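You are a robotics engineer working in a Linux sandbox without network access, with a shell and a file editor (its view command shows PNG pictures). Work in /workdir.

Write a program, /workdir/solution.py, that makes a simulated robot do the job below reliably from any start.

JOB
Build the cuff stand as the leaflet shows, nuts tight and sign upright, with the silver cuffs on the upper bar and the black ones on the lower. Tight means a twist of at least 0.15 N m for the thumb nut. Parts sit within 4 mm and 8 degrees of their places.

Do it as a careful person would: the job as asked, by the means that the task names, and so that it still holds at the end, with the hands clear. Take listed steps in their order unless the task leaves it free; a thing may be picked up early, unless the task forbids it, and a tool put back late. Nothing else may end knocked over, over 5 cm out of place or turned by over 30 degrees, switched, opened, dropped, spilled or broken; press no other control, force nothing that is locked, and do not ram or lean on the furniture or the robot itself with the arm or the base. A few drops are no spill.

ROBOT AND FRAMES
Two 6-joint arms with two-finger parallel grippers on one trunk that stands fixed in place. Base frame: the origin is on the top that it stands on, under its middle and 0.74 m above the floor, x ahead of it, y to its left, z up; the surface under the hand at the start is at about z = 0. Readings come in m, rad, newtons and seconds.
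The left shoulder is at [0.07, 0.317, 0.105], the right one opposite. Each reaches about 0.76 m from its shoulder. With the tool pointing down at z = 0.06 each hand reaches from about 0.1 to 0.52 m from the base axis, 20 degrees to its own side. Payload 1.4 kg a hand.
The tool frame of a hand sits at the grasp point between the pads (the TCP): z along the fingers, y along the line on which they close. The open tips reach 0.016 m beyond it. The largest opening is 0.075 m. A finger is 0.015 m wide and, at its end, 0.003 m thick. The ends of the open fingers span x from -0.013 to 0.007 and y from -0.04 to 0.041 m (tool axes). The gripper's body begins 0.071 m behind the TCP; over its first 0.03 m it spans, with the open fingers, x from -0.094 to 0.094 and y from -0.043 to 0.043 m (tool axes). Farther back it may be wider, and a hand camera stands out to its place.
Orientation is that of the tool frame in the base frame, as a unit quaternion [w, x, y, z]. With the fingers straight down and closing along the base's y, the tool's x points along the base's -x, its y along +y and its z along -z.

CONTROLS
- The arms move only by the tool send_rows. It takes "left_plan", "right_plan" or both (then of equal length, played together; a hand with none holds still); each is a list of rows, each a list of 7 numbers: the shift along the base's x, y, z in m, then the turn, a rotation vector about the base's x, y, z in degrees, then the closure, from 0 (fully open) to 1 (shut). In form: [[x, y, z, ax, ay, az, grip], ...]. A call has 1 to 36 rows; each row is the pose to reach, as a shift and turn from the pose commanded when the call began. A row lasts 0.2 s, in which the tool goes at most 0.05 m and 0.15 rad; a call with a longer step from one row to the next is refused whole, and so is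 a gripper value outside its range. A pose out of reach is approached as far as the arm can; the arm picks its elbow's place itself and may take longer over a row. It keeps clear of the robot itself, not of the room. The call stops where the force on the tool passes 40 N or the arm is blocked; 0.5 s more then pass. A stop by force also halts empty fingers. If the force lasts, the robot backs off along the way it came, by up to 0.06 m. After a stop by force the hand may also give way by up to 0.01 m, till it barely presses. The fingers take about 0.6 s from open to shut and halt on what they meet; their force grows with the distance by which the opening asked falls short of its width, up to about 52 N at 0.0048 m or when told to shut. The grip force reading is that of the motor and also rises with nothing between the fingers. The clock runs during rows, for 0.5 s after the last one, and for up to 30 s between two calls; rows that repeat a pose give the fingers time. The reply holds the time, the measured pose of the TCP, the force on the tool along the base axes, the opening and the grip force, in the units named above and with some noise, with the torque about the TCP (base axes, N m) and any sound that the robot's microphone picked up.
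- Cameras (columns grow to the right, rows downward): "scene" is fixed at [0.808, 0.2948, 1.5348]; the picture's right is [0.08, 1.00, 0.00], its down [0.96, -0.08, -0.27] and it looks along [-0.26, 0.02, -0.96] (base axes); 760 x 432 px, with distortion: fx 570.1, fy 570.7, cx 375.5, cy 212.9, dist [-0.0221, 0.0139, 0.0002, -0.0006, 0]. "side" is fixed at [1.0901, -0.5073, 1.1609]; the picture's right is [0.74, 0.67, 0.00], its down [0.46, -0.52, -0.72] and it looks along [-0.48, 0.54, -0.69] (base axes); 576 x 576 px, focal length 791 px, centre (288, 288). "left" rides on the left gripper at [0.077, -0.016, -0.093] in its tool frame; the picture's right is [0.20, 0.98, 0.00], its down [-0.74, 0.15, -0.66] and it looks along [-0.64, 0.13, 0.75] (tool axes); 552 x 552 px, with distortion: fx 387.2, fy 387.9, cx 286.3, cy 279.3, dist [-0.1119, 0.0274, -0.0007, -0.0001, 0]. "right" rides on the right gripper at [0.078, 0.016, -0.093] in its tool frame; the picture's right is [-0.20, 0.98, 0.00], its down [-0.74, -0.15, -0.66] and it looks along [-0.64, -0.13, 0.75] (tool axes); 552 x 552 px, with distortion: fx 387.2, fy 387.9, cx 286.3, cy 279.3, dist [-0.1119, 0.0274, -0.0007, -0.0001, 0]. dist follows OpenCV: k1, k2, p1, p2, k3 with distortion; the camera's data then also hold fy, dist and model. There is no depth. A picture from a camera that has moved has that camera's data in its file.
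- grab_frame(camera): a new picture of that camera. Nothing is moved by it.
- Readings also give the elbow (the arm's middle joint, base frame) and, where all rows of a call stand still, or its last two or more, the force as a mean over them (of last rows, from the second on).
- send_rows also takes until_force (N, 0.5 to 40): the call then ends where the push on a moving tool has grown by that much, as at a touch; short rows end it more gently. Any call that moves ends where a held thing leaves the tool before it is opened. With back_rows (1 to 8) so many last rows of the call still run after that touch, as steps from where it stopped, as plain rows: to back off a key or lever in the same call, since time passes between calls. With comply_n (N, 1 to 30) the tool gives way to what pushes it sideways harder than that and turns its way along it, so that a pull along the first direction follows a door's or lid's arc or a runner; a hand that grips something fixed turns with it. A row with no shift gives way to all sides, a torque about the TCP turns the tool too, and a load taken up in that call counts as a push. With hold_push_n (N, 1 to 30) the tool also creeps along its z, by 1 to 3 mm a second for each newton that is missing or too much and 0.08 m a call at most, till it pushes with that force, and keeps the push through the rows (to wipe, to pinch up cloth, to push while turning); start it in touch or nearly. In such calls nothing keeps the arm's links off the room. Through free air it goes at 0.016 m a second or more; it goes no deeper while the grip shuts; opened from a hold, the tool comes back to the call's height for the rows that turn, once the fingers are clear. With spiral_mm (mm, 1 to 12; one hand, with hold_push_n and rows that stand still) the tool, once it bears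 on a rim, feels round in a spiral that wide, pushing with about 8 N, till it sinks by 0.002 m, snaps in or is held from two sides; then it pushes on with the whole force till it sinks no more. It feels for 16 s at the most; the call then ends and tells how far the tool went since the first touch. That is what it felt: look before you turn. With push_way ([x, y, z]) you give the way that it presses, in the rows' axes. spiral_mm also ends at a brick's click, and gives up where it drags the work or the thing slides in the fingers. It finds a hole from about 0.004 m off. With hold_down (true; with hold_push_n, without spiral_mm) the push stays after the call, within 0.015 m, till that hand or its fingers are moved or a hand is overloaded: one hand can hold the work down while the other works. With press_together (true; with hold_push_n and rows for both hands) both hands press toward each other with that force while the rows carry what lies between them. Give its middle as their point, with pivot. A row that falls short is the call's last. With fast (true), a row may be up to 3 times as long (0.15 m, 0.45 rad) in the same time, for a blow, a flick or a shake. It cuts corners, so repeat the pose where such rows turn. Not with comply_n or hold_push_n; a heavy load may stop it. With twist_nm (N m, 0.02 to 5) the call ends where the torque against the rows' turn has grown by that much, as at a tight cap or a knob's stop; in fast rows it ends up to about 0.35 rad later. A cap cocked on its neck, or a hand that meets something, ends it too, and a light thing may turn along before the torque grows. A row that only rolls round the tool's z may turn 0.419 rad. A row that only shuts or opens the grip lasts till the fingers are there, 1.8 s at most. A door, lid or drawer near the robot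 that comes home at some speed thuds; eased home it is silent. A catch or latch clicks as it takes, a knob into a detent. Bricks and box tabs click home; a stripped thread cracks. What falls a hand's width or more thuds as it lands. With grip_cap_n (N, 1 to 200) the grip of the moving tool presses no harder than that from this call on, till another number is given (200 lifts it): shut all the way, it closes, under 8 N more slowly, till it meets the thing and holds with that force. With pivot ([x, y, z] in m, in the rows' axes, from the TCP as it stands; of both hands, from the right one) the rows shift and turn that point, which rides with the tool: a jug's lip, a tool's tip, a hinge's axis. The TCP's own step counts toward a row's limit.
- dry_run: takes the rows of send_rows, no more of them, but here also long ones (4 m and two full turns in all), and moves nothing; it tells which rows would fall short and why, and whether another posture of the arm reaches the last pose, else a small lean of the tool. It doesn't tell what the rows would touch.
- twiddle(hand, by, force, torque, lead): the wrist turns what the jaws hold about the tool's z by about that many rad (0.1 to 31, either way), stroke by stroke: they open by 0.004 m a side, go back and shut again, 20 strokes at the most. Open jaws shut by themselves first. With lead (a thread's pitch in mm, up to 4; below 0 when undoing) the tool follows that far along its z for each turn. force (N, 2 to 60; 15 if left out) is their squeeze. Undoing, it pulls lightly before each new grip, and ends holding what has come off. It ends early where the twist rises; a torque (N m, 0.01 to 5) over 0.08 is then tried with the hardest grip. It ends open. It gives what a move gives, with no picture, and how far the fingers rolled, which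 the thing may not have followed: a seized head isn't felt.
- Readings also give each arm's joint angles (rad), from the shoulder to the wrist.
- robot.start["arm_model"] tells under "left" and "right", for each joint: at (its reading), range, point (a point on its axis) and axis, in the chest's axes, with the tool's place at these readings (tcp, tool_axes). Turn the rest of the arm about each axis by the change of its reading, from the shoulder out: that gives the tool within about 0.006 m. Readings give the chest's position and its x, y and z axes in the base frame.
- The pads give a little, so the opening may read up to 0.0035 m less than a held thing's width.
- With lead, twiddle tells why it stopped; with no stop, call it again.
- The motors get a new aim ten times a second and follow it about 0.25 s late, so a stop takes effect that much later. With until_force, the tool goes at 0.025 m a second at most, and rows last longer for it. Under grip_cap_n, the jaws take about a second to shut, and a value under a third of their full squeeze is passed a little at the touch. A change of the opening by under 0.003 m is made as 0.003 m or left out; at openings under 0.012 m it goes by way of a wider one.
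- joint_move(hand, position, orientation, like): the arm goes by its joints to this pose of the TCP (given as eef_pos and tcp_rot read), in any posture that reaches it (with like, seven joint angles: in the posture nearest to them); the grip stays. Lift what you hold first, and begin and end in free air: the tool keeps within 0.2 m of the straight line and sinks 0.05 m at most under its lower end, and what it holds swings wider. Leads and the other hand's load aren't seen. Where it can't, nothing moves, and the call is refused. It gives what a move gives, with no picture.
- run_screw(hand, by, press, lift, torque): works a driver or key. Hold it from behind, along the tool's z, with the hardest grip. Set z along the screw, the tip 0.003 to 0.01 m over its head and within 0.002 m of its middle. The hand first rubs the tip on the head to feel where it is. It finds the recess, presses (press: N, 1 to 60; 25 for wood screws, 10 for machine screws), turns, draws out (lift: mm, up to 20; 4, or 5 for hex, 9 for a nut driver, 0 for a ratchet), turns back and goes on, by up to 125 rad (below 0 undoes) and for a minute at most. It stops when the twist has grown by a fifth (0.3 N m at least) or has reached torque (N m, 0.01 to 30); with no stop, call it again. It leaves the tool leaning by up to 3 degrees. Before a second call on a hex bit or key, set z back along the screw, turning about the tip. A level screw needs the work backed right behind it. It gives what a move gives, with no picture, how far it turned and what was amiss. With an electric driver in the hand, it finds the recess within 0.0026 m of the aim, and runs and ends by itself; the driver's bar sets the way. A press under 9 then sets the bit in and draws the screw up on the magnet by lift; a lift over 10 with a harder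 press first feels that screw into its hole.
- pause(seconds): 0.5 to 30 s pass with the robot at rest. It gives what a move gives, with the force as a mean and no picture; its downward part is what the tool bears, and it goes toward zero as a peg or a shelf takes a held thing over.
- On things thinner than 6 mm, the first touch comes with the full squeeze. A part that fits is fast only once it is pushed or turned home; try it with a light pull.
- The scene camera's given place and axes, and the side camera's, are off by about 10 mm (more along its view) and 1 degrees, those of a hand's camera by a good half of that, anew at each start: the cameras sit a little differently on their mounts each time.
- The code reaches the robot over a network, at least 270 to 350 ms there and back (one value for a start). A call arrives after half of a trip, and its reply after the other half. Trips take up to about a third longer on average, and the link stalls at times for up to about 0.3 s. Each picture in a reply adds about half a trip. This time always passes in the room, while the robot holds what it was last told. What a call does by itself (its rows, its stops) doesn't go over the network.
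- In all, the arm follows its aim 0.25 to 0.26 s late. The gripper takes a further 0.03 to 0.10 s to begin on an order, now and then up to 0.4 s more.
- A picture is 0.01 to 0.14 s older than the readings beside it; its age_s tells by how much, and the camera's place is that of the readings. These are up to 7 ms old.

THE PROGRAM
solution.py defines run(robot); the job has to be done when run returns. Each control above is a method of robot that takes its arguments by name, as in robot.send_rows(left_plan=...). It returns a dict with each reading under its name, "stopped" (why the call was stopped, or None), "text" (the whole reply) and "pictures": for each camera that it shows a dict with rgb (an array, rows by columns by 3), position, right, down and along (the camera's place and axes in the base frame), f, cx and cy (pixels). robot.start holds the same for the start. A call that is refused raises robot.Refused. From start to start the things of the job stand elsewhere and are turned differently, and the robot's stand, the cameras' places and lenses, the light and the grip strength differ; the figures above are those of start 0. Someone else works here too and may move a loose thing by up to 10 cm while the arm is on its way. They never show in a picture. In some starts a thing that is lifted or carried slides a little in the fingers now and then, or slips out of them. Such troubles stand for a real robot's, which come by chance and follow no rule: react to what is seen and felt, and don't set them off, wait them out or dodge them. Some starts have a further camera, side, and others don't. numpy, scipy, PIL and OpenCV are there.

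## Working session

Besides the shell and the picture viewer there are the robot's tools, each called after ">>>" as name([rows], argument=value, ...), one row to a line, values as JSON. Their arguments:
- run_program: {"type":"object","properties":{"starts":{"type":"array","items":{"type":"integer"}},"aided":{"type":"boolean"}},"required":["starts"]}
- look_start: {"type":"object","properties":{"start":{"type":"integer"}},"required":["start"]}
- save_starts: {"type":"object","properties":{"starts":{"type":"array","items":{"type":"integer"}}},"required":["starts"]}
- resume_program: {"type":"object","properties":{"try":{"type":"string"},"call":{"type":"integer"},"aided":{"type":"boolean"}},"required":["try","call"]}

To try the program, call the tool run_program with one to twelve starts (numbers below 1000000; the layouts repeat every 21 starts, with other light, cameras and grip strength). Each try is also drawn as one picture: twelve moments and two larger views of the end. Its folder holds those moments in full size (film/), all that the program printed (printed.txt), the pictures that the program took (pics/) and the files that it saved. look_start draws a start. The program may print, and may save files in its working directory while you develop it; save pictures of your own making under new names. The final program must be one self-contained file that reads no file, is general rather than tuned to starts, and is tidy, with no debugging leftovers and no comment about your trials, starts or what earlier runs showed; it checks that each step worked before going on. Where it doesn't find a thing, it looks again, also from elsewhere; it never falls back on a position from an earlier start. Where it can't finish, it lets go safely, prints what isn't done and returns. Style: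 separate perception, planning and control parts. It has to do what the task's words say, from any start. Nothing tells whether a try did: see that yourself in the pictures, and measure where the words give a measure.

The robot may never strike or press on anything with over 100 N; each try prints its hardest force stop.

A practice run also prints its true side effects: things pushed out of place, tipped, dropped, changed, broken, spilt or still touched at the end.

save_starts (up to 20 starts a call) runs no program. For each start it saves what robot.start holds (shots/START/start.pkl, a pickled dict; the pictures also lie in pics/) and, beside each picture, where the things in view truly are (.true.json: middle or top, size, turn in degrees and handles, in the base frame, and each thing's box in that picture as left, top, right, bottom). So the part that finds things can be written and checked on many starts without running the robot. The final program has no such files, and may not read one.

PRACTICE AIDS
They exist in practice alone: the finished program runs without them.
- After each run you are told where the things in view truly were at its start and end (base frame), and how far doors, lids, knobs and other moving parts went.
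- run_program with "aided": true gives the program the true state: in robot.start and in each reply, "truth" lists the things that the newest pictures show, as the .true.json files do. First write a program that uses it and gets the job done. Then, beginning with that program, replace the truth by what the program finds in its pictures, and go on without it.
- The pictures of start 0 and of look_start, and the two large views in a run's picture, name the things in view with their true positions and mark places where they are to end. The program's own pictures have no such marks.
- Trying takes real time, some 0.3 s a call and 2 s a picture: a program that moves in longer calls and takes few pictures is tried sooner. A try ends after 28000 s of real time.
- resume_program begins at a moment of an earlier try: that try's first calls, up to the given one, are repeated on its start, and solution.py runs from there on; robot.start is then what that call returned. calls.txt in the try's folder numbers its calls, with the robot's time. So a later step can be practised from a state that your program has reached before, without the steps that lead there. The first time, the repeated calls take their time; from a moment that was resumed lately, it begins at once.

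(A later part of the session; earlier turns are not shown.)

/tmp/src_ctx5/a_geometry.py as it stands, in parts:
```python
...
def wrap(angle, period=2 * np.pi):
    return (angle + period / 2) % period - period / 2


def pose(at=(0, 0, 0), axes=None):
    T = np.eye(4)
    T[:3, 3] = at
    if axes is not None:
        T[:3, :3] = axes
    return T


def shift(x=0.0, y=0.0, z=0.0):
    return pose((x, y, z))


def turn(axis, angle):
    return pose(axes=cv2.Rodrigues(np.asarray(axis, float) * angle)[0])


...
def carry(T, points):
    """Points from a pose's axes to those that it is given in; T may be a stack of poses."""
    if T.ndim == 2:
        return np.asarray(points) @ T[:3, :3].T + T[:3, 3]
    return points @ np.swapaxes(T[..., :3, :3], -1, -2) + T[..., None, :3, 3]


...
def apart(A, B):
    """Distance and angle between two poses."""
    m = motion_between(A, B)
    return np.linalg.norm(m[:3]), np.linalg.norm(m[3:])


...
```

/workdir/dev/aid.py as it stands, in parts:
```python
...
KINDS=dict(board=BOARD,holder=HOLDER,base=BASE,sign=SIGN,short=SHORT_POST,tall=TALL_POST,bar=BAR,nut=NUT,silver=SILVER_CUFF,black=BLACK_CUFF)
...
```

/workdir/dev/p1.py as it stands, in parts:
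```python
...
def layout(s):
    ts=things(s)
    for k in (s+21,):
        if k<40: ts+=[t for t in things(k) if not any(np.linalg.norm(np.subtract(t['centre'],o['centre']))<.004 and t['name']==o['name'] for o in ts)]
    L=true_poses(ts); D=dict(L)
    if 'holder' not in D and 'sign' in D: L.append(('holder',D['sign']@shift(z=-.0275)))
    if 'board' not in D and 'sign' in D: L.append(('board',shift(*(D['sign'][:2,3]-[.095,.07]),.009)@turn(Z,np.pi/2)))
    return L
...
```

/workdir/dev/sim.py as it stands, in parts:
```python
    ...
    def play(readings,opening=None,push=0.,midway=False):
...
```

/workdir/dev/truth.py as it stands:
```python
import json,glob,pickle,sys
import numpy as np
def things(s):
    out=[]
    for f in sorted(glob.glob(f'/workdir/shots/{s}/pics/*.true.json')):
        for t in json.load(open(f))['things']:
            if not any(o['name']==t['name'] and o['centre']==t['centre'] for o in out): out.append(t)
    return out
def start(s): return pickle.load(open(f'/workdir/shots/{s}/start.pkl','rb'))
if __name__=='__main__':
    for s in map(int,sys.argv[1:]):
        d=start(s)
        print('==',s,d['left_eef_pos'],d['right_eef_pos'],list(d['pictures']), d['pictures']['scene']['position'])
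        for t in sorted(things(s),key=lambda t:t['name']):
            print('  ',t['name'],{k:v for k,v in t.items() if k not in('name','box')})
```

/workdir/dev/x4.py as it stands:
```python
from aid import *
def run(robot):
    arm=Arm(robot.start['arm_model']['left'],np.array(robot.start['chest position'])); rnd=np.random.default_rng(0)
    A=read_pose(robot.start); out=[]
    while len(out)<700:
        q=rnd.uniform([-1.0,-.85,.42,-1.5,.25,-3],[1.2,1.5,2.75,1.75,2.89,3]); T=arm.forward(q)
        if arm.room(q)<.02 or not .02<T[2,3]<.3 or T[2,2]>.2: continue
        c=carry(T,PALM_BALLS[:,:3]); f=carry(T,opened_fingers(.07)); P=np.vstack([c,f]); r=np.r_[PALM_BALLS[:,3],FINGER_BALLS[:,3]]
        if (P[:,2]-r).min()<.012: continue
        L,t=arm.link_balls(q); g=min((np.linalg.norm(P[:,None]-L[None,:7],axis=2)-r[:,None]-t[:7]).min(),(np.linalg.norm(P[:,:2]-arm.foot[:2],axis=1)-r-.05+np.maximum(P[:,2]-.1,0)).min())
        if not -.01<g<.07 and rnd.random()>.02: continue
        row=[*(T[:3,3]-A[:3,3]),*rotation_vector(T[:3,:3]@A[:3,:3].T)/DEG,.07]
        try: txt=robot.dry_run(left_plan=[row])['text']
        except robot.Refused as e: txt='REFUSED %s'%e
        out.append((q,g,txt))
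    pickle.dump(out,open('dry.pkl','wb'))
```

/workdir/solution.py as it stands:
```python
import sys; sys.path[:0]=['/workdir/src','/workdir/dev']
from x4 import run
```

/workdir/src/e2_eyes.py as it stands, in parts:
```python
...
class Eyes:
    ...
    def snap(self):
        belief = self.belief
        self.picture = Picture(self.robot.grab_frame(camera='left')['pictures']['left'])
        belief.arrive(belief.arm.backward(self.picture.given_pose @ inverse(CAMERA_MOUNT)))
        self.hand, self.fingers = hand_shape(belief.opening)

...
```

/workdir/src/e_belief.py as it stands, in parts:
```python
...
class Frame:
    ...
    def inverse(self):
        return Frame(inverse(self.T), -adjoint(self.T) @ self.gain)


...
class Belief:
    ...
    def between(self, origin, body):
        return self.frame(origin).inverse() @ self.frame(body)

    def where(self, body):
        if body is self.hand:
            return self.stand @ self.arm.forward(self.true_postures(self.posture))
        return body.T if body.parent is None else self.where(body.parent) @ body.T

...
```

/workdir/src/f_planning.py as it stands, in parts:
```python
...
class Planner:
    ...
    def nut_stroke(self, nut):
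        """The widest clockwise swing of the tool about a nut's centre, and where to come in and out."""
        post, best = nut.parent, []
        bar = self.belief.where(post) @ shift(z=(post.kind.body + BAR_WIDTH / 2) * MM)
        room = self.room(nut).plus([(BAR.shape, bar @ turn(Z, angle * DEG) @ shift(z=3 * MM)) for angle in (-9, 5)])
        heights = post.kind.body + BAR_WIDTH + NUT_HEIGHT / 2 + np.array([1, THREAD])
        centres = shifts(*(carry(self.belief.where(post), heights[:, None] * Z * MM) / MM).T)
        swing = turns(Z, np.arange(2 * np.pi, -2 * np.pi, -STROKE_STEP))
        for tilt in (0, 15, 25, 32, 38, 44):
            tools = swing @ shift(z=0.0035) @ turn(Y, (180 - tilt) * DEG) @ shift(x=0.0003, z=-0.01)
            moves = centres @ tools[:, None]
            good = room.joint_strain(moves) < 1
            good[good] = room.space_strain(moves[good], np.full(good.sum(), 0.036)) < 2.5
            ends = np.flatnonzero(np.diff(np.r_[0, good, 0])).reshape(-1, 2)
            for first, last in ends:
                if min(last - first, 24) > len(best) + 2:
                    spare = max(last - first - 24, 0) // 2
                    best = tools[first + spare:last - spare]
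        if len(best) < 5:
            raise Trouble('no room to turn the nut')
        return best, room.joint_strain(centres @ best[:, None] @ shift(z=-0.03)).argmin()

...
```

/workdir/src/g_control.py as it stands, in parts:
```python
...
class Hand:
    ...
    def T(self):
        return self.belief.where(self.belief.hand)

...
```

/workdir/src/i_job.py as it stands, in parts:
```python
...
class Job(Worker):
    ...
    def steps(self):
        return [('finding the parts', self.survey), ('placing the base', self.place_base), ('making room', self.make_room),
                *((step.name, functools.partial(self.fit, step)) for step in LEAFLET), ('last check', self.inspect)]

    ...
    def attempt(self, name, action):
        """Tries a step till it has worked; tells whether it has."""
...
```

```bash
cd /workdir && cat src/i_job.py; cat dev/sim.py dev/simall.sh dev/p1.py
```

```text
from h_skills import *  # dev


# ----------------------------------------------------------------------------------------------
# The job. Each step can be begun again after trouble, and goes on from how things then stand
# ----------------------------------------------------------------------------------------------

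TRIES = 6
LOOKOUTS = [(0.3, -0.22, 0), (0.3, 0.28, 0), (0.33, 0.03, 0)]  # spots to look toward, from the arm's foot
PLACE_TOLERANCE, TURN_TOLERANCE = 0.004, 8 * DEG


class Job(Worker):
    def __init__(self, robot):
        super().__init__(robot)
        self.first_picture = Picture(robot.start['pictures']['scene'])
        self.fitted, self.done = {'base': self.belief.base}, []

    # Knowing where things are

    def survey(self):
        self.scout.search(self.first_picture, self.belief.scene)
        posture = self.hand.posture
        self.hand.follow([np.r_[max(posture[0], -20 * DEG), posture[1:]]], pace=0.6)
        self.take_stock()

    def take_stock(self):
        """Makes sure of where each loose thing lies, looking from place after place for what is missing."""
        belief, scout = self.belief, self.scout
        self.confirm_sighted()
        scout.mistakes = []
        for strictness, lookout in itertools.product((1, 0.55), LOOKOUTS):
            if scout.missing():
                self.look_toward(belief.arm.foot + lookout, 0.3)
                scout.search(scout.scene_picture(), belief.scene, strictness)
                scout.search(self.eyes.picture, belief.camera, strictness)
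                self.confirm_sighted()
        for body in scout.missing():
            if body is not belief.holder or belief.sign.parent is body:
                raise Trouble(f'a {body.name} is nowhere to be found')

    def confirm_sighted(self):
        """Takes a closer look at all that was only sighted; at the base first, which tells the arm's errors best."""
        belief = self.belief
        while belief.base.state != MISSING:
            waiting = [body for body in belief.stock if body.state == SIGHTED]
            if not waiting:
                break
            body = min(waiting, key=lambda body: (body is not belief.base, apart(belief.where(body), self.hand.T)[0]))
            for distance in (0.22, 0.19):
                if body.state == SIGHTED:
                    self.look_at(body, distance)
                    self.recognise(body)
            if body.state == SIGHTED:
                self.scout.give_up_on(body)
            for other in waiting if belief.base.state == SURE else []:
                close = other.state == SIGHTED and apart(belief.where(other), belief.where(belief.camera))[0] < 0.3
                if close and self.eyes.share_in_view(other) > 0.85:
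                    self.recognise(other)

    def recognise(self, body):
        sign = self.belief.sign
        if self.eyes.recognise(body) and (sign.parent is not body or body.kind is BASE or self.eyes.see(sign)):
            body.state = SURE

    def loose(self, kind):
        return [body for body in self.belief.things() if body.kind is kind and body not in self.fitted.values()]

    # Getting ready

    def place_base(self):
        planner = self.planner
        for _ in range(3):
            self.take_stock()
            if planner.handy(self.belief.base.T):
                return
            plan = planner.base_move()
            if plan.grasp:
                return self.carry_base(plan)
            self.drag_base(planner.base_drag())
        raise Trouble('there is no way to turn the base')

    def make_room(self):
        """Lays aside the parts that the growing stand would hem in."""
        base, planner = self.belief.base, self.planner
        self.take_stock()
        last_steps = {step.kind: (ways, built) for step, ways, built in imagined(base.T) if step.kind is not SIGN}
        for kind, (ways, built) in last_steps.items():
            for body in self.loose(kind):
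                later = planner.room(body).plus(built)
                if apart(body.T, base.T)[0] < 0.25 and planner.take_strain(body, later) > 5:
                    plan = planner.regrasp(kind, body.T, ways, planner.room(body), later)
                    print('aside', body.name, planner.take_strain(body, later), plan.cost)  # dev
                    if plan.grasp:
                        self.take(body, plan.grasp)
                        self.set_down(plan.way)

    # The leaflet's steps

    def fetch(self, step):
        """Takes up a part for the step in a grasp that serves it, if need be by laying it down once."""
        belief, planner = self.belief, self.planner
        for turn_count in range(4):
            self.take_stock()
            ways = [belief.where(self.fitted[step.seat]) @ step.way @ twin for twin in step.kind.twins]
            parts = [(body, belief.where(body), planner.room(body)) for body in self.loose(step.kind)]
            plan, body = best_of((planner.transfer(step.kind, T, ways, room), body) for body, T, room in parts)
            print('direct', plan.cost)  # dev
            if step.kind is not SIGN and plan.cost > 4 + 3 * turn_count:
                detour, other = best_of((planner.regrasp(step.kind, T, ways, room, room), body) for body, T, room in parts)
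                print('detour', detour.cost)  # dev
                if detour.cost + 1 < plan.cost:
                    self.take(other, detour.grasp)
                    self.set_down(detour.way)
                    continue
            if plan.grasp:
                return self.take(body, plan.grasp)
            break
        raise Trouble(f'there is no way to take the {step.name}')

    def put_on(self, step):
        seat = self.fitted[step.seat]
        if not (self.held and self.held.kind is step.kind):
            self.fetch(step)
        way = self.way_on(seat, step.way)
        (self.slide_on if isinstance(step.kind, Cuff) else self.insert)(seat, way)
        if step.kind is NUT:
            self.start_thread(seat, way)
        self.leave_on(step)

    def leave_on(self, step):
        self.fitted[step.name] = self.held
        self.let_go(step.way[-1], step.kind.play, self.fitted[step.seat])

    def misfit(self, step):
        """How far a fitted part is seen to be from its place, as a share of what the job allows."""
        body, seat = self.fitted[step.name], self.fitted[step.seat]
        for distance in (None, 0.17, 0.22):
            if distance:
                self.look_at(body, distance)
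            self.look_at_seat(seat, 0.5)
            if self.eyes.share_in_view(body) > 0.2 and self.eyes.see(body, spread((6, 6, 8), 8)):
                break
        else:
            self.scout.give_up_on(self.fitted.pop(step.name))
            raise Trouble(f'the {step.name} is not on the stand')
        body.state, off = SURE, motion_between(step.way[-1], body.T)
        print('fitted', off * np.repeat([1000, 57.3], 3))  # dev
        if isinstance(step.kind, Cuff):
            return max(abs(off[0]) / PLACE_TOLERANCE, abs(off[3]) / TURN_TOLERANCE)
        if np.hypot(*off[:2]) > 0.006:
            self.belief.attach(self.fitted.pop(step.name), None)
            raise Trouble(f'the {step.name} has missed its place')
        return 0.0 if step.kind is NUT else off[2] / PLACE_TOLERANCE

    def adjust(self, step):
        """Takes hold of a part that sits amiss, and puts it right."""
        belief, body, seat = self.belief, self.fitted[step.name], self.fitted[step.seat]
        ways = [belief.where(seat) @ step.way[-2:]]
        plan = self.planner.transfer(step.kind, belief.where(body), ways, self.planner.room(body))
        if not plan.grasp:
            raise Trouble(f'the {step.name} sits amiss and is out of reach')
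        self.grab(body, plan.grasp)
        try:
            self.sight_in(seat, 0.5)
            self.hang(seat, step.way) if isinstance(step.kind, Cuff) else self.push_home(seat, step.way[-1])
        finally:
            self.leave_on(step)

    def fit(self, step):
        if step.name not in self.fitted:
            self.put_on(step)
        for allowed in (0.65, 0.65, 1.0):
            if self.misfit(step) < allowed:
                break
            self.adjust(step)
        else:
            raise Trouble(f'the {step.name} does not sit right')
        if step.kind is NUT:
            self.screw_down(self.fitted[step.name], self.fitted[step.seat])

    def inspect(self):
        """Looks once more at the parts that no nut holds, and puts right what has shifted."""
        for step in LEAFLET[::-1]:
            if step.kind is SIGN or isinstance(step.kind, Cuff):
                self.fit(step)

    # The whole

    def steps(self):
        return [('finding the parts', self.survey), ('placing the base', self.place_base), ('making room', self.make_room),
                *((step.name, functools.partial(self.fit, step)) for step in LEAFLET), ('last check', self.inspect)]

    def recover(self):
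        self.back_out()
        try:
            self.put_back()
        except Trouble:
            self.back_out()

    def attempt(self, name, action):
        """Tries a step till it has worked; tells whether it has."""
        for count in range(TRIES):
            try:
                if count:
                    self.recover()
                action()
                return True
            except Trouble as trouble:
                print(f'{name}: {trouble}')
                import traceback, sys; traceback.print_exc(file=sys.stdout)  # dev
        return False

    def withdraw(self):
        """Frees the hand and raises it, well away from the stand."""
        self.recover()
        base = self.belief.base
        right_of_arm = base.T is not None and base.T[1, 3] < self.belief.arm.foot[1]
        self.travel(np.r_[(-35 if right_of_arm else 45) * DEG, Router.RAISED[1:]])

    def do(self):
        """Does the job as far as it can; gives the names of the steps that are not done."""
        steps = self.steps()
        while steps and self.attempt(*steps[0]):
            del steps[0]
        self.attempt('withdrawing', self.withdraw)
        return [name for name, _ in steps]


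def run(robot):
    undone = Job(robot).do()
    print('Not done: ' + ', '.join(undone) if undone else 'The cuff stand is built.')
"""dev only: runs the real job code without physics or pictures, to test the planning. python3 dev/sim.py [-v] layouts..."""
import os; os.environ['OMP_NUM_THREADS']=os.environ['OPENBLAS_NUM_THREADS']='1'
from aid import *
import g_control; g_control.VERBOSE=False
from i_job import *
from p1 import layout,fill
from truth import start
import traceback,io,contextlib
POOLS={}
def make(s,jitter=0):
    class R: pass
    r=R(); r.start=start(s%21); job=Job(r); b=job.belief; h=job.hand; job.planner.pools=POOLS
    rnd=np.random.default_rng(s); b.errors*=0; fill(b,s%21)
    if s>=21:
        job.planner.random=rnd; b.errors[0]=rnd.standard_normal(6)*b.OFFSET_DOUBT; b.foot.T=b.foot.T@shift(*rnd.standard_normal(2)*.006)
        for x in rnd.permutation([x for x in b.stock if x.kind not in(HOLDER,BASE)])[:2]:
            for _ in range(50):
                T=shift(*rnd.uniform(-.07,.07,2))@x.T; c=carry(inverse(b.board.T)@T,x.kind.shape.corners)
                if job.planner.room(x).side_gaps(x.kind,T[None])[0]>.005 and (np.abs(c[:,:2])<[.42,.17]).all(): x.T=T; break
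    b.P*=1e-4
    for x in b.stock: x.state=SIGHTED
    job.t=0; job.pics=0; job.drag=None
    def play(readings,opening=None,push=0.,midway=False):
        q=np.array(readings); job.t+=.2*len(q)+.9
        if (np.minimum(q-b.arm.limits[:,0],b.arm.limits[:,1]-q)<0).any(): raise Trouble('JOINT LIMIT')
        if (b.arm.own_gap(q)<0).any(): raise Trouble('SELF')
        if opening is not None:
            h.asked_opening=opening
            b.opening=opening if opening>0 else job.width
        h.target=b.posture=q[-1]; tight=[x for x in b.things() if x.kind is NUT and x.parent not in(None,b.hand) and apart(b.where(x),h.T)[0]<.03]
        tz=.5 if tight and tight[0].T[2,3]<(tight[0].parent.kind.body+52.2)*MM else .08
        h.reply={'left_torque':[0,0,tz],'time':job.t}
    h.play=play; job.width=.02
    class E:
        def snap(s): job.pics+=1
        def see_fingers(s): pass
        def share_in_view(s,x): return 1.
        def see(s,x,*a,**k): b.P*=1e-4; return True
        see_lying=recognise=see
    job.eyes=E(); job.scout.notice_moves=lambda:None; job.scout.search=lambda *a:None
    grab,cb,sd,db=job.grab,job.carry_base,job.screw_down,job.drag_base
    def grab2(body,grasp): job.width=grasp.width-.001; grab(body,grasp)
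    def cb2(plan): job.width=plan.grasp.width; print('carry',plan.cost); cb(plan)
    def db2(plan): job.width=0; print('carry-drag',plan.cost); db(plan._replace(way=[plan.way[0],plan.way[-1]@pose(-.02*unit((inverse(plan.way[-1])@plan.way[0])[:3,3])*-1)]))
    def sd2(*a): job.width=.023; sd(*a)
    job.grab,job.carry_base,job.screw_down,job.drag_base=grab2,cb2,sd2,db2
    return job
if __name__=='__main__':
  V='-v' in sys.argv
  for s in [int(a) for a in sys.argv[1:] if a!='-v']:
    job=make(s); b=job.belief; t0=time.time(); out=io.StringIO(); res='OK'
    with contextlib.redirect_stdout(out):
        for name,f in job.steps()[:-1]+[('out',job.withdraw)]:
            print('@'+name.replace(' ','_'))
            if not job.attempt(name,f): res='FAIL'; break
    if V: print(out.getvalue())
    W=b.base.T; v=W[:3,3]-b.arm.foot; L=out.getvalue().split('\n')
    log=' '.join(l if not l[-1].isdigit() else ' '.join(l.split()[:-1])+' %.1f'%float(l.split()[-1]) for l in L if l.startswith(('@','direct','detour','aside','carry'))).replace('direct ','').replace('detour ','/')
    for a in('@finding_the_parts ','@placing_the_base ','@making_room ',' @out'): log=log.replace(a,'')
    print(s,res,'| r %.2f brg %.0f rel %.0f'%(np.linalg.norm(v[:2]),heading(v)/DEG,wrap(heading(W[:3,1])-heading(v))/DEG),'%.0fs cpu %.0fs |'%(job.t,time.time()-t0),log,[l[20:60] for l in L if l.startswith('a_geometry.Trouble')] or '',flush=True)
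#!/bin/bash
cd /workdir; printf '%s\n' "$@" | xargs -P2 -n3 python3 dev/sim.py 2>&1 | sort -n | sed -e 's/sunk 0.0 //; s/@first_/@1/g; s/@second_/@2/g; s/_cuff//g; s/_post//g; s/lower_/l/g; s/upper_/u/g; s/inf \//\//g'
from aid import *
from truth import things,start
def layout(s):
    ts=things(s)
    for k in (s+21,):
        if k<40: ts+=[t for t in things(k) if not any(np.linalg.norm(np.subtract(t['centre'],o['centre']))<.004 and t['name']==o['name'] for o in ts)]
    L=true_poses(ts); D=dict(L)
    if 'holder' not in D and 'sign' in D: L.append(('holder',D['sign']@shift(z=-.0275)))
    if 'board' not in D and 'sign' in D: L.append(('board',shift(*(D['sign'][:2,3]-[.095,.07]),.009)@turn(Z,np.pi/2)))
    return L
def fill(b,s):
    for k,T in layout(s):
        x=[x for x in b.bodies if x.kind is KINDS[k] and x.T is None]
        if x: b.place(x[0],T,spread(1,1))
def world(s):
    d=start(1); arm=Arm(d['arm_model']['left'],np.array(d['chest position']))
    b=Belief(arm,np.zeros(6),read_pose(d,'right')); b.errors*=0; fill(b,s); b.P*=1e-4; return b,Planner(b)
```

```bash
cd /workdir && sed -i 's/bar @ turn(Z, angle \* DEG) @ shift(z=3 \* MM)) for angle in (-9, 5)/bar @ turn(Z, angle * DEG)) for angle in (-9, 5)/' src/f_planning.py && grep -n "for angle in (-9" src/f_planning.py && time bash dev/simall.sh 0 5 16 13 1 9; cat dev/drv.py dev/x3.py dev/aid.py dev/use.sh
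```

```text
410:        room = self.room(nut).plus([(BAR.shape, bar @ turn(Z, angle * DEG)) for angle in (-9, 5)])
0 OK | r 0.28 brg 3 rel 46 941s cpu 77s | carry-drag 2.5 carry 6.2 @sign 0.4 @short /2.3 0.9 @tall /2.5 1.1 @lbar 1.1 @ubar /4.7 2.5 @lnut 1.1 @unut /4.1 1.2 @1silver 1.5 @2silver 1.1 @1black 0.8 @2black /1.9 0.9 
1 FAIL | r 0.31 brg 15 rel 56 812s cpu 51s | carry 9.6 aside nut inf 2.6 @sign 0.5 @short /3.2 1.7 @tall /5.1 2.0 @lbar 1.0 @ubar 3.3 2.8 @lnut 0.8 @unut 1.4 @1silver /4.2 0.9 @2silver /inf /inf /inf /inf /inf /inf ['there is no free way for the arm', 'there is no way to take the second silve', 'there is no way to take the second silve', 'there is no way to take the second silve', 'there is no way to take the second silve', 'there is no way to take the second silve', 'there is no way to take the second silve']
5 OK | r 0.28 brg -0 rel -51 898s cpu 45s | carry-drag 5.1 carry 8.9 @sign 0.4 @short /2.9 1.5 @tall /6.2 3.6 @lbar 1.0 @ubar 2.6 @lnut 0.9 @unut 1.3 @1silver 1.3 @2silver /2.9 0.8 @1black 1.8 @2black /1.5 0.8 
9 FAIL | r 0.26 brg 10 rel 56 505s cpu 35s | carry 8.2 aside nut inf 2.3 @sign 0.4 @short /2.9 1.4 @tall /3.6 1.8 @lbar 1.0 @ubar 4.0 @lnut 0.9 @unut /inf /inf /inf /inf /inf /inf ['there is no way to take the upper nut', 'there is no way to take the upper nut', 'there is no way to take the upper nut', 'there is no way to take the upper nut', 'there is no way to take the upper nut', 'there is no way to take the upper nut']
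13 OK | r 0.31 brg 16 rel 55 881s cpu 50s | carry 6.9 aside nut inf 2.6 @sign 0.6 @short /3.3 1.8 @tall /3.9 2.1 @lbar 1.2 @ubar 3.0 @lnut 0.9 @unut 2.3 @1silver 1.0 @2silver /6.3 1.1 @1black 0.8 @2black 1.0 
16 OK | r 0.31 brg 3 rel 51 840s cpu 39s | carry 9.8 aside nut inf 2.2 @sign 0.4 @short /3.1 1.2 @tall /3.2 1.1 @lbar 1.0 @ubar 3.1 @lnut 0.9 @unut 1.4 @1silver 0.8 @2silver 1.1 @1black 1.3 @2black 1.0 
"""dev only: runs the job with checkpoints and overlays"""
from aid import *
from i_job import *
import glob,traceback
class Counter:
    def __init__(s,robot,n=0): s.r=robot; s.n=n; s.start=robot.start; s.Refused=robot.Refused; s.truth=[]; s.time=robot.start.get('time',0)
    def __getattr__(s,name):
        def f(**k):
            s.n+=1; out=getattr(s.r,name)(**k); s.last=name; s.time=out.get('time',s.time)
            if out.get('truth'): s.truth=out['truth']
            return out
        return f
NAMES={v:k for k,v in KINDS.items()}
def save(job,robot,tag):
    job.hand.play([job.hand.target]); b=job.belief; h=job.hand
    idx=lambda x:None if x is None else -1 if x is b.hand else b.bodies.index(x)
    st=dict(tag=tag,n=robot.n,time=h.reply['time'],pos=h.reply['left_eef_pos'],model=robot.start['arm_model'],errors=b.errors,P=b.P,load=b.load,
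        bodies=[(x.name,NAMES.get(x.kind),x.T,idx(x.parent)) for x in b.bodies],hand=(h.aim,h.target,h.trim,h.asked_opening,h.squeeze),held=idx(job.held),done=job.done,posture=b.posture)
    pickle.dump(st,open('ck_%04d.pkl'%robot.n,'wb')); print('== CHECKPOINT',tag,'call',robot.n,'t',st['time'],flush=True)
def load(raw):
    t=raw.start['time']
    for f in sorted(glob.glob('/workdir/runs/*/ck_*.pkl'))[::-1]:
        st=pickle.load(open(f,'rb'))
        if abs(st['time']-t)<3 and np.abs(np.subtract(st['pos'],raw.start['left_eef_pos'])).max()<.004: break
    else: raise SystemExit('no checkpoint for t=%s'%t)
    print('resumed',f,st['tag'],np.subtract(st['pos'],raw.start['left_eef_pos'])*1000); robot=Counter(raw,st['n']); robot.start=dict(raw.start,arm_model=st['model']); job=Job(robot); b=job.belief; h=job.hand
    for name,k,T,p in st['bodies'][len(b.bodies):]: b.add(name,KINDS.get(k))
    get=lambda i:None if i is None else b.hand if i<0 else b.bodies[i]
    for x,(name,k,T,p) in zip(b.bodies,st['bodies']): x.name,x.T,x.parent=name,T,get(p)
    b.errors,b.P,b.load,b.posture=st['errors'],st['P'],st['load'],st['posture']; h.aim,h.target,h.trim,h.asked_opening,h.squeeze=st['hand']; job.held=get(st['held']); job.done=st['done']
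    job.planner.keep_out(b['board'].T,read_pose(raw.start,'right'))
    return robot,job
def overlays(job,robot):
    eyes=job.eyes; b=job.belief; snap=eyes.snap; see=eyes.see; cur={}
    def snap2():
        snap(); cur.update(n=robot.n,items={}); print('    PIC',robot.n)
    def see2(body,*a,**k):
        r=see(body,*a,**k); cur['items'][body]=r
        rec=[(x.name,NAMES[x.kind],b.between(b.camera,x).T,cur['items'].get(x)) for x in b.things()]
        pickle.dump(dict(things=rec,opening=b.opening,camera=b.camera.T,world=b.where(b.camera),truth=robot.truth),open('v_%03d.pkl'%cur['n'],'wb')); return r
    eyes.snap=snap2; eyes.see=see2
def begin(raw):
    if raw.start.get('time',0)>1: robot,job=load(raw)
    else:
        robot=Counter(raw); job=Job(robot); b=job.belief
        from p1 import layout
        s=int(os.getcwd().split('start')[-1])%21
        for k,T in layout(s):
            flat=T[2,2]>.999 or k in('short','tall')
            b.place(b.add(k,KINDS[k]),T,level_spread(T,(3,3,.3 if flat else 3),(.2,.2,2) if flat else 8))
        job.planner.keep_out(b['board'].T,read_pose(raw.start,'right'))
    overlays(job,robot); return robot,job
def steps(job,robot,todo):
    for name,f in todo:
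        if name in job.done: continue
        print('==== STEP',name,flush=True); f(); job.done.append(name); save(job,robot,name)
from drv import *
def run(raw):
    out=sys.stdout; sys.stdout=open('log.txt','w',buffering=1)
    robot,job=begin(raw); b=job.belief
    todo=[('survey',job.survey),('base',job.place_base),('room',job.make_room)]
    for s in LEAFLET:
        todo.append((s.name,lambda s=s:job.fit(s)))
        if s.kind is NUT: todo.append((s.name+' tight',lambda s=s:job.screw_down(b[s.name],b[s.seat])))
    try: steps(job,robot,todo)
    except Trouble as e: traceback.print_exc(file=sys.stdout); print('TROUBLE',e,'after',job.done[-1:],file=out)
"""dev only: truth adapter and recorder"""
import sys,pickle,time,json,os; sys.path[:0]=['/workdir/src','/workdir/dev']
from g_control import *
np.set_printoptions(precision=2,suppress=True,linewidth=200)
K=np.repeat([1000,57.3],3)
def draw(pic,items,sc=1):
    im=cv2.resize(pic.rgb[:,:,::-1].astype(np.uint8),None,fx=sc,fy=sc,interpolation=cv2.INTER_CUBIC)
    for sh,T,scr,col in items:
        for u in Sight(pic,sh,T,scr).pixels: cv2.circle(im,np.int32(((u+.5)*sc-.5)*16),10,col,-1,cv2.LINE_AA,4)
    return im
KINDS=dict(board=BOARD,holder=HOLDER,base=BASE,sign=SIGN,short=SHORT_POST,tall=TALL_POST,bar=BAR,nut=NUT,silver=SILVER_CUFF,black=BLACK_CUFF)
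def true_poses(things):
    """list of (key, pose) from a truth list; tilts are guessed from the nearest board edge"""
    out=[]; B=[t for t in things if t['name']=='green work board']
    for t in things:
        c=np.array(t['centre']); Rz=turn(Z,t['yaw']*DEG); n=t['name']; T=pose(c)@Rz
        if n=='green work board': out.append(('board',pose([*c[:2],.009])@Rz))
        elif n=='stand base': out.append(('base',T@shift(z=.013)))
        elif n=='sign holder': out.append(('holder',T@shift(z=-.007)))
        elif n=='cream sign': out.append(('sign',T@shift(z=-.0005)))
        elif n.endswith('post'):
            L=t['size'][2]; R=turn(X,-np.pi/2) if t['tilt']>45 else pose()
            out.append((n.split()[0],pose(c)@R@shift(z=.02-L/2)))
        elif n in('velvet bar','thumb nut','silver cuff','black polish cuff'):
            key={'velvet bar':'bar','thumb nut':'nut','silver cuff':'silver','black polish cuff':'black'}[n]
            if 3<t['tilt']<60 and B:
                off=c[:2]-B[0]['centre'][:2]; out_dir=np.sign(off[0])*X if .17-abs(off[0])<.42-abs(off[1]) else np.sign(off[1])*Y
                T=pose(c)@turn(np.cross(Z,out_dir),t['tilt']*DEG)@Rz
            if key in('silver','black'): T=T@shift(z=-.0015)
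            out.append((key,T))
    return out
#!/bin/bash
# make solution.py a stub that runs a dev script
echo "import sys; sys.path[:0]=['/workdir/src','/workdir/dev']
from $1 import run" > /workdir/solution.py
real	2m42.502s
user	4m53.887s
sys	0m2.827s
```

```bash
cd /workdir && cat > dev/drv.py <<'EOF'
"""dev only: runs the job with checkpoints, overlays and a judge"""
import os; os.environ['OMP_NUM_THREADS']=os.environ['OPENBLAS_NUM_THREADS']='1'
from aid import *
from i_job import *
import glob,traceback,i_job,io
cv2.setNumThreads(1)
class Counter:
    def __init__(s,robot,n=0): s.r=robot; s.n=n; s.start=robot.start; s.Refused=robot.Refused; s.truth=[]; s.time=robot.start.get('time',0)
    def __getattr__(s,name):
        def f(**k):
            s.n+=1; out=getattr(s.r,name)(**k); s.last=name; s.time=out.get('time',s.time)
            if out.get('truth'): s.truth=out['truth']
            return out
        return f
NAMES={v:k for k,v in KINDS.items()}
class Pk(pickle.Pickler):
    def persistent_id(s,o):
        if isinstance(o,Counter): return 'robot'
        if isinstance(o,Kind): return NAMES[o]
        if isinstance(o,(Picture,Shape)): return 'none'
class Un(pickle.Unpickler):
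    def persistent_load(s,k): return s.robot if k=='robot' else KINDS.get(k)
def save(job,robot,tag,done):
    job.hand.play([job.hand.target]); h=job.hand; pools,job.planner.pools=job.planner.pools,{}
    h.reply={k:v for k,v in h.reply.items() if k not in('pictures','truth')}
    f=io.BytesIO(); Pk(f).dump(job); job.planner.pools=pools
    pickle.dump(dict(tag=tag,n=robot.n,time=h.reply['time'],pos=h.reply['left_eef_pos'],done=done,job=f.getvalue()),open('cp_%04d.pkl'%robot.n,'wb'))
    print('== CHECKPOINT',tag,'call',robot.n,'t',h.reply['time'],'cpu %.0f'%time.process_time(),flush=True)
def unpack(st,robot=None):
    u=Un(io.BytesIO(st['job'])); u.robot=robot; return u.load()
def load(raw):
    t=raw.start['time']
    for f in sorted(glob.glob('/workdir/runs/*_start%d/cp_*.pkl'%start_no()))[::-1]:
        st=pickle.load(open(f,'rb'))
        if abs(st['time']-t)<3 and np.abs(np.subtract(st['pos'],raw.start['left_eef_pos'])).max()<.004: break
    else: raise SystemExit('no checkpoint for t=%s'%t)
    print('resumed',f,st['tag']); robot=Counter(raw,st['n']); return robot,unpack(st,robot),st['done']
def start_no(): return int(os.getcwd().split('start')[-1].split('_')[0])
def overlays(job,robot):
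    b=job.belief; snap=Eyes.snap; see=Eyes.see; cur={}
    def snap2(s):
        snap(s); cur.update(n=robot.n,items={}); print('    PIC',robot.n)
    def see2(s,body,*a,**k):
        r=see(s,body,*a,**k); cur['items'][body]=r
        rec=[(x.name,NAMES[x.kind],b.between(b.camera,x).T,cur['items'].get(x)) for x in b.things()]
        pickle.dump(dict(things=rec,opening=b.opening,camera=b.camera.T,world=b.where(b.camera),truth=robot.truth),open('v_%03d.pkl'%cur['n'],'wb')); return r
    Eyes.snap=snap2; Eyes.see=see2
def survey_errors(job):
    from p1 import layout
    L=layout(start_no()%21); b=job.belief; out=[]
    for x in b.things():
        c=[T for k,T in L if KINDS[k] is x.kind]
        if not c: continue
        W=b.where(x); T=min(c,key=lambda T:apart(T,W)[0]); a=min(apart(T@t,W)[1] for t in x.kind.twins)/DEG
        out.append('%s %s %.0f'%(NAMES[x.kind],np.round((W-T)[:3,3]*1000).astype(int),a))
    print('SURVEY',' | '.join(out))
def judge(things):
    """errors of the parts against the base, from a truth list: (verdict, text)"""
    by=lambda n:[t for t in things if t['name']==n]
    if not by('stand base'): return False,'no base in view'
    B=by('stand base')[0]; T=pose(B['centre'])@turn(Z,B['yaw']*DEG)@shift(z=.013); loc=lambda t:carry(inverse(T),t['centre'])*1000
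    if by('cream sign') and loc(by('cream sign')[0])[1]>0: T=T@turn(Z,np.pi)
    yaw=lambda t:wrap(t['yaw']-B['yaw'],180)
    lo,hi=SHORT_BODY+23,TALL_BODY+23
    want=[('sign','cream sign',(0,SLOT_Y,13)),('lbar','velvet bar',(0,SHORT_Y,lo)),('ubar','velvet bar',(0,TALL_Y,hi)),('lnut','thumb nut',(0,SHORT_Y,lo+29.1)),('unut','thumb nut',(0,TALL_Y,hi+29.1))]
    want+=[(k,n,(s*56,y,z-5)) for k,n,y,z in(('S','silver cuff',TALL_Y,hi),('B','black polish cuff',SHORT_Y,lo)) for s in(1,-1)]
    ok,txt=True,[]
    for k,n,p in want:
        if not by(n): txt.append(k+'?'); continue
        t=min(by(n),key=lambda t:np.linalg.norm(loc(t)-p)); d=loc(t)-p; e=np.linalg.norm(d); y=0 if 'nut' in k else yaw(t); ti=min(t['tilt']%180,180-t['tilt']%180) if k not in 'SB' else t['tilt']
        if e>30 and len(by(n))<2 and k!='sign': txt.append(k+'?'); continue
        bad=e>4 or abs(y)>8 or ti>8; ok&=not bad
        txt.append('%s%s(%.1f %.1f %.1f|%.0f %.0f)'%('!' if bad else '',k,*d,y,ti))
    return ok,' '.join(txt)
def main(raw,last=None):
    out=sys.stdout; sys.stdout=open('log.txt','w',buffering=1)
    if raw.start.get('time',0)>1: robot,job,done=load(raw)
    else: robot=Counter(raw); job=Job(robot); done=[]
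    overlays(job,robot); res='DONE'
    try:
        for name,f in job.steps():
            if name in done: continue
            print('==== STEP',name,flush=True)
            if not job.attempt(name,f): res='FAILED at '+name; break
            if name=='finding the parts': survey_errors(job)
            done.append(name); save(job,robot,name,done)
            if name==last: break
        if not last: job.attempt('withdrawing',job.withdraw)
    except Exception: traceback.print_exc(file=sys.stdout); res='CRASH '+traceback.format_exc()[-200:]
    robot.grab_frame(camera='scene'); pickle.dump(robot.truth,open('end.pkl','wb')); v=judge(robot.truth) if robot.truth and not last else ('','')
    n=sum(l.startswith('a_geometry.Trouble') for l in open('log.txt'))
    print('END',res,*v); print(res,'troubles',n,v[0],file=out)
EOF
cat > dev/x3.py <<'EOF'
from drv import *
def run(raw): main(raw)
EOF
cat > dev/x5.py <<'EOF'
from drv import *
def run(raw): main(raw,'sign')
EOF
bash dev/use.sh x5; python3 -c "
import sys; sys.path[:0]=['dev','src']
from drv import *
from truth import things
print([t for t in things(1) if 'cuff' in t['name']][0])"; cat dev/ov.py
```

```text
{'name': 'black polish cuff', 'centre': [0.525, 0.229, 0.04], 'size': [0.045, 0.065, 0.062], 'yaw': 14.0, 'tilt': 0, 'foot_top_z': [0.009, 0.071], 'box': [129, 254, 206, 373]}
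"""python3 dev/ov.py run cols scale calls... : overlays of the belief on a run's pictures -> dev/m.png"""
from aid import *
from mont import mont
import glob
def rundir(n):
    n,_,s=str(n).partition('_'); return glob.glob('/workdir/runs/%03d_start%s'%(int(n),s or '*'))[0]
def logfile(d): return f'{d}/log.txt' if os.path.exists(f'{d}/log.txt') else f'{d}/printed.txt'
def picture(run,n,cam='left'):
    d=rundir(run); fs=sorted(glob.glob(f'{d}/pics/*_{cam}.json')); vs=sorted(glob.glob(f'{d}/v_*.pkl'))
    ns=[int(l.split()[1]) for l in open(logfile(d)) if l.startswith('    PIC')]; f=fs[len(fs)-len(ns)+ns.index(n)]
    j=json.load(open(f)); j['rgb']=cv2.imread(f[:-4]+'png')[:,:,::-1]; return Picture(j)
def view(run,n):
    v=pickle.load(open(f'{rundir(run)}/v_{n:03d}.pkl','rb')); hs=hand_shape(v['opening'])[0]
    v['screens']=lambda i:[(hs,inverse(v['camera']),.0008)]+[(KINDS[k].shape,T,.0007) for j,(_,k,T,_) in enumerate(v['things']) if j!=i and k!='board']
    return v
if __name__=='__main__':
    run,cols,sc=sys.argv[1],int(sys.argv[2]),float(sys.argv[3]); ims=[]
    for n in map(int,sys.argv[4:]):
        v=view(run,n); im=draw(picture(run,n),[(KINDS[k].shape,T,v['screens'](i),{True:(0,255,0),False:(0,0,255),None:(255,200,0)}[None if r is None else bool(r)]) for i,(_,k,T,r) in enumerate(v['things']) if k!='board'],sc)
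        cv2.putText(im,str(n),(4,14),0,.5,(0,255,255),1); ims.append(im)
    mont(ims,'/workdir/dev/m.png',cols)
```

```bash
cd /workdir && cat solution.py && ls runs | tail -3 && head -5 dev/drv.py && cat dev/x5.py
```

```text
import sys; sys.path[:0]=['/workdir/src','/workdir/dev']
from x5 import run
032_start7
032_start8
033_start1
"""dev only: runs the job with checkpoints, overlays and a judge"""
import os; os.environ['OMP_NUM_THREADS']=os.environ['OPENBLAS_NUM_THREADS']='1'
from aid import *
from i_job import *
import glob,traceback,i_job,io
from drv import *
def run(raw): main(raw,'sign')
```

>>> run_program(starts=[0,5,6,14], aided=true)

```text
start 0: the program ran to its end; ended at 235 s after 90 calls; force stops 0; side effects: none; picture: runs/034_start0/film.png
truly, at the start (base frame, m): stand base middle [0.247, 0.296, 0.022], turned 7.0 degrees; short post middle [0.313, 0.571, 0.019], turned -63.0 degrees; velvet bar middle [0.166, 0.052, 0.027], turned 84.0 degrees; black polish cuff middle [0.45, -0.063, 0.04], turned 140.0 degrees; black polish cuff middle [0.453, 0.029, 0.04], turned 91.0 degrees; tall post middle [0.242, 0.613, 0.019], turned -7.0 degrees; velvet bar middle [0.394, 0.102, 0.032], turned 6.0 degrees; silver cuff middle [0.483, 0.523, 0.04], turned 90.0 degrees; silver cuff middle [0.513, 0.716, 0.04], turned -57.0 degrees; cream sign middle [0.454, 0.414, 0.037], turned 91.0 degrees; thumb nut middle [0.518, 0.427, 0.015], turned -145.0 degrees; thumb nut middle [0.428, 0.189, 0.015], turned -6.0 degrees; cuff stand leaflet middle [0.072, 0.639, 0.133], turned 89.0 degrees; boxed cuff middle [0.235, -0.345, 0.034], turned 180.0 degrees; boxed cuff middle [0.235, -0.44, 0.034], turned 180.0 degrees; green work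 board middle [0.36, 0.343, 0.005], turned 91.0 degrees
truly, at the end (base frame, m): stand base middle [0.337, 0.305, 0.022], turned -43.0 degrees; short post middle [0.313, 0.571, 0.019], turned -87.0 degrees; velvet bar middle [0.166, 0.052, 0.027], turned 83.0 degrees; black polish cuff middle [0.45, -0.063, 0.04], turned 140.0 degrees; black polish cuff middle [0.454, 0.029, 0.04], turned 91.0 degrees; tall post middle [0.243, 0.613, 0.019], turned -57.0 degrees; velvet bar middle [0.395, 0.102, 0.032], turned 6.0 degrees; silver cuff middle [0.484, 0.523, 0.04], turned 90.0 degrees; silver cuff middle [0.513, 0.716, 0.04], turned -57.0 degrees; cream sign middle [0.294, 0.258, 0.048], turned -43.0 degrees; thumb nut middle [0.519, 0.427, 0.015], turned -145.0 degrees; thumb nut middle [0.429, 0.188, 0.015], turned -6.0 degrees; green work board middle [0.361, 0.343, 0.005], turned 91.0 degrees; boxed cuff middle [0.235, -0.345, 0.034], turned 180.0 degrees; boxed cuff middle [0.235, -0.44, 0.034], turned 180.0 degrees; sign holder middle [0.455, 0.414, 0.016], turned 91.0 degrees
DONE troubles 0

start 5: the program ran to its end; ended at 228 s after 100 calls; force stops 0; side effects: none; picture: runs/034_start5/film.png
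truly, at the start (base frame, m): stand base middle [0.243, 0.305, 0.022], turned 177.0 degrees; short post middle [0.31, 0.579, 0.019], turned -57.0 degrees; velvet bar middle [0.25, 0.08, 0.032], turned 90.0 degrees; black polish cuff middle [0.425, 0.192, 0.04], turned 36.0 degrees; black polish cuff middle [0.446, -0.039, 0.04], turned 165.0 degrees; tall post middle [0.24, 0.621, 0.019], turned -4.0 degrees; velvet bar middle [0.347, -0.007, 0.032], turned -101.0 degrees; silver cuff middle [0.378, 0.517, 0.04], turned 125.0 degrees; silver cuff middle [0.546, 0.396, 0.036], turned 169.0 degrees; cream sign middle [0.45, 0.42, 0.037], turned 90.0 degrees; thumb nut middle [0.338, 0.439, 0.015], turned -105.0 degrees; thumb nut middle [0.519, 0.564, 0.015], turned -57.0 degrees; cuff stand leaflet middle [0.014, 0.653, 0.133], turned 87.0 degrees; boxed cuff middle [0.235, -0.345, 0.034], turned 180.0 degrees; boxed cuff middle [0.235, -0.44, 0.034], turned 180.0 degrees; green work board middle [0.355, 0.35, 0.005], turned 90.0 degrees
truly, at the end (base frame, m): stand base middle [0.355, 0.293, 0.022], turned -139.0 degrees; short post middle [0.31, 0.579, 0.019], turned -87.0 degrees; velvet bar middle [0.25, 0.08, 0.032], turned 90.0 degrees; black polish cuff middle [0.425, 0.192, 0.04], turned 36.0 degrees; black polish cuff middle [0.446, -0.039, 0.04], turned 165.0 degrees; tall post middle [0.24, 0.621, 0.019], turned -35.0 degrees; velvet bar middle [0.347, -0.007, 0.032], turned -101.0 degrees; silver cuff middle [0.378, 0.517, 0.04], turned 125.0 degrees; silver cuff middle [0.546, 0.396, 0.036], turned 169.0 degrees; cream sign middle [0.315, 0.34, 0.047], turned 41.0 degrees; thumb nut middle [0.338, 0.439, 0.015], turned -105.0 degrees; thumb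 nut middle [0.519, 0.564, 0.015], turned -57.0 degrees; green work board middle [0.355, 0.35, 0.005], turned 90.0 degrees; sign holder middle [0.451, 0.42, 0.016], turned 90.0 degrees; boxed cuff middle [0.235, -0.345, 0.034], turned 180.0 degrees; boxed cuff middle [0.235, -0.44, 0.034], turned 180.0 degrees
DONE troubles 1

start 6: the program ran to its end; ended at 209 s after 80 calls; force stops 0; side effects: none; picture: runs/034_start6/film.png
truly, at the start (base frame, m): stand base middle [0.302, 0.299, 0.022], turned 90.0 degrees; short post middle [0.317, 0.528, 0.019], turned -75.0 degrees; velvet bar middle [0.174, 0.049, 0.028], turned 95.0 degrees; black polish cuff middle [0.503, 0.12, 0.04], turned -110.0 degrees; black polish cuff middle [0.492, -0.028, 0.04], turned -156.0 degrees; tall post middle [0.248, 0.57, 0.019], turned -16.0 degrees; velvet bar middle [0.364, -0.074, 0.032], turned 101.0 degrees; silver cuff middle [0.44, 0.446, 0.04], turned -88.0 degrees; silver cuff middle [0.409, 0.623, 0.04], turned -51.0 degrees; cream sign middle [0.457, 0.369, 0.037], turned 90.0 degrees; thumb nut middle [0.482, 0.056, 0.015], turned -101.0 degrees; thumb nut middle [0.438, 0.063, 0.015], turned 94.0 degrees; cuff stand leaflet middle [0.035, 0.686, 0.133], turned 97.0 degrees; boxed cuff middle [0.235, -0.345, 0.034], turned 180.0 degrees; boxed cuff middle [0.235, -0.44, 0.034], turned 180.0 degrees; sign holder middle [0.457, 0.369, 0.016], turned 90.0 degrees
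truly, at the end (base frame, m): stand base middle [0.346, 0.218, 0.022], turned -153.0 degrees; short post middle [0.315, 0.528, 0.019], turned -27.0 degrees; velvet bar middle [0.174, 0.049, 0.028], turned 95.0 degrees; black polish cuff middle [0.353, 0.509, 0.042], turned -89.0 degrees; black polish cuff middle [0.492, -0.028, 0.04], turned -156.0 degrees; tall post middle [0.248, 0.57, 0.019], turned -17.0 degrees; velvet bar middle [0.364, -0.074, 0.032], turned 101.0 degrees; silver cuff middle [0.44, 0.446, 0.04], turned -88.0 degrees; silver cuff middle [0.409, 0.623, 0.04], turned -51.0 degrees; cream sign middle [0.318, 0.274, 0.048], turned 27.0 degrees; thumb nut middle [0.482, 0.056, 0.015], turned -101.0 degrees; thumb nut middle [0.438, 0.063, 0.015], turned 94.0 degrees; green work board middle [0.362, 0.299, 0.005], turned 90.0 degrees; boxed cuff middle [0.235, -0.345, 0.034], turned 180.0 degrees; sign holder middle [0.457, 0.369, 0.016], turned 90.0 degrees; boxed cuff middle [0.235, -0.44, 0.034], turned 180.0 degrees
DONE troubles 1

start 14: the program ran to its end; ended at 192 s after 86 calls; force stops 0; side effects: none; picture: runs/034_start14/film.png
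truly, at the start (base frame, m): stand base middle [0.349, 0.398, 0.022], turned 90.0 degrees; short post middle [0.363, 0.627, 0.019], turned -74.0 degrees; velvet bar middle [0.197, 0.164, 0.027], turned 64.0 degrees; black polish cuff middle [0.525, 0.372, 0.04], turned -14.0 degrees; black polish cuff middle [0.483, 0.121, 0.04], turned 128.0 degrees; tall post middle [0.293, 0.669, 0.019], turned -21.0 degrees; velvet bar middle [0.395, 0.128, 0.032], turned 90.0 degrees; silver cuff middle [0.559, 0.626, 0.04], turned 45.0 degrees; silver cuff middle [0.405, 0.775, 0.04], turned -13.0 degrees; cream sign middle [0.504, 0.469, 0.037], turned 90.0 degrees; thumb nut middle [0.517, 0.02, 0.015], turned -177.0 degrees; thumb nut middle [0.572, 0.212, 0.015], turned 148.0 degrees; cuff stand leaflet middle [0.07, 0.625, 0.133], turned 92.0 degrees; boxed cuff middle [0.285, -0.295, 0.034], turned 180.0 degrees; boxed cuff middle [0.285, -0.39, 0.034], turned 180.0 degrees; green work board middle [0.409, 0.398, 0.005], turned 90.0 degrees
truly, at the end (base frame, m): stand base middle [0.359, 0.393, 0.022], turned -25.0 degrees; short post middle [0.363, 0.627, 0.019], turned -76.0 degrees; velvet bar middle [0.199, 0.163, 0.027], turned 64.0 degrees; black polish cuff middle [0.525, 0.372, 0.04], turned -14.0 degrees; black polish cuff middle [0.483, 0.121, 0.04], turned 128.0 degrees; tall post middle [0.293, 0.669, 0.019], turned -23.0 degrees; velvet bar middle [0.395, 0.128, 0.032], turned 90.0 degrees; silver cuff middle [0.559, 0.626, 0.04], turned 45.0 degrees; silver cuff middle [0.405, 0.775, 0.04], turned -13.0 degrees; cream sign middle [0.333, 0.336, 0.048], turned -25.0 degrees; thumb nut middle [0.517, 0.02, 0.015], turned -177.0 degrees; thumb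 nut middle [0.572, 0.212, 0.015], turned 148.0 degrees; green work board middle [0.409, 0.398, 0.005], turned 90.0 degrees; boxed cuff middle [0.285, -0.295, 0.034], turned 180.0 degrees; boxed cuff middle [0.285, -0.39, 0.034], turned 180.0 degrees; sign holder middle [0.504, 0.469, 0.016], turned 90.0 degrees
DONE troubles 0
```

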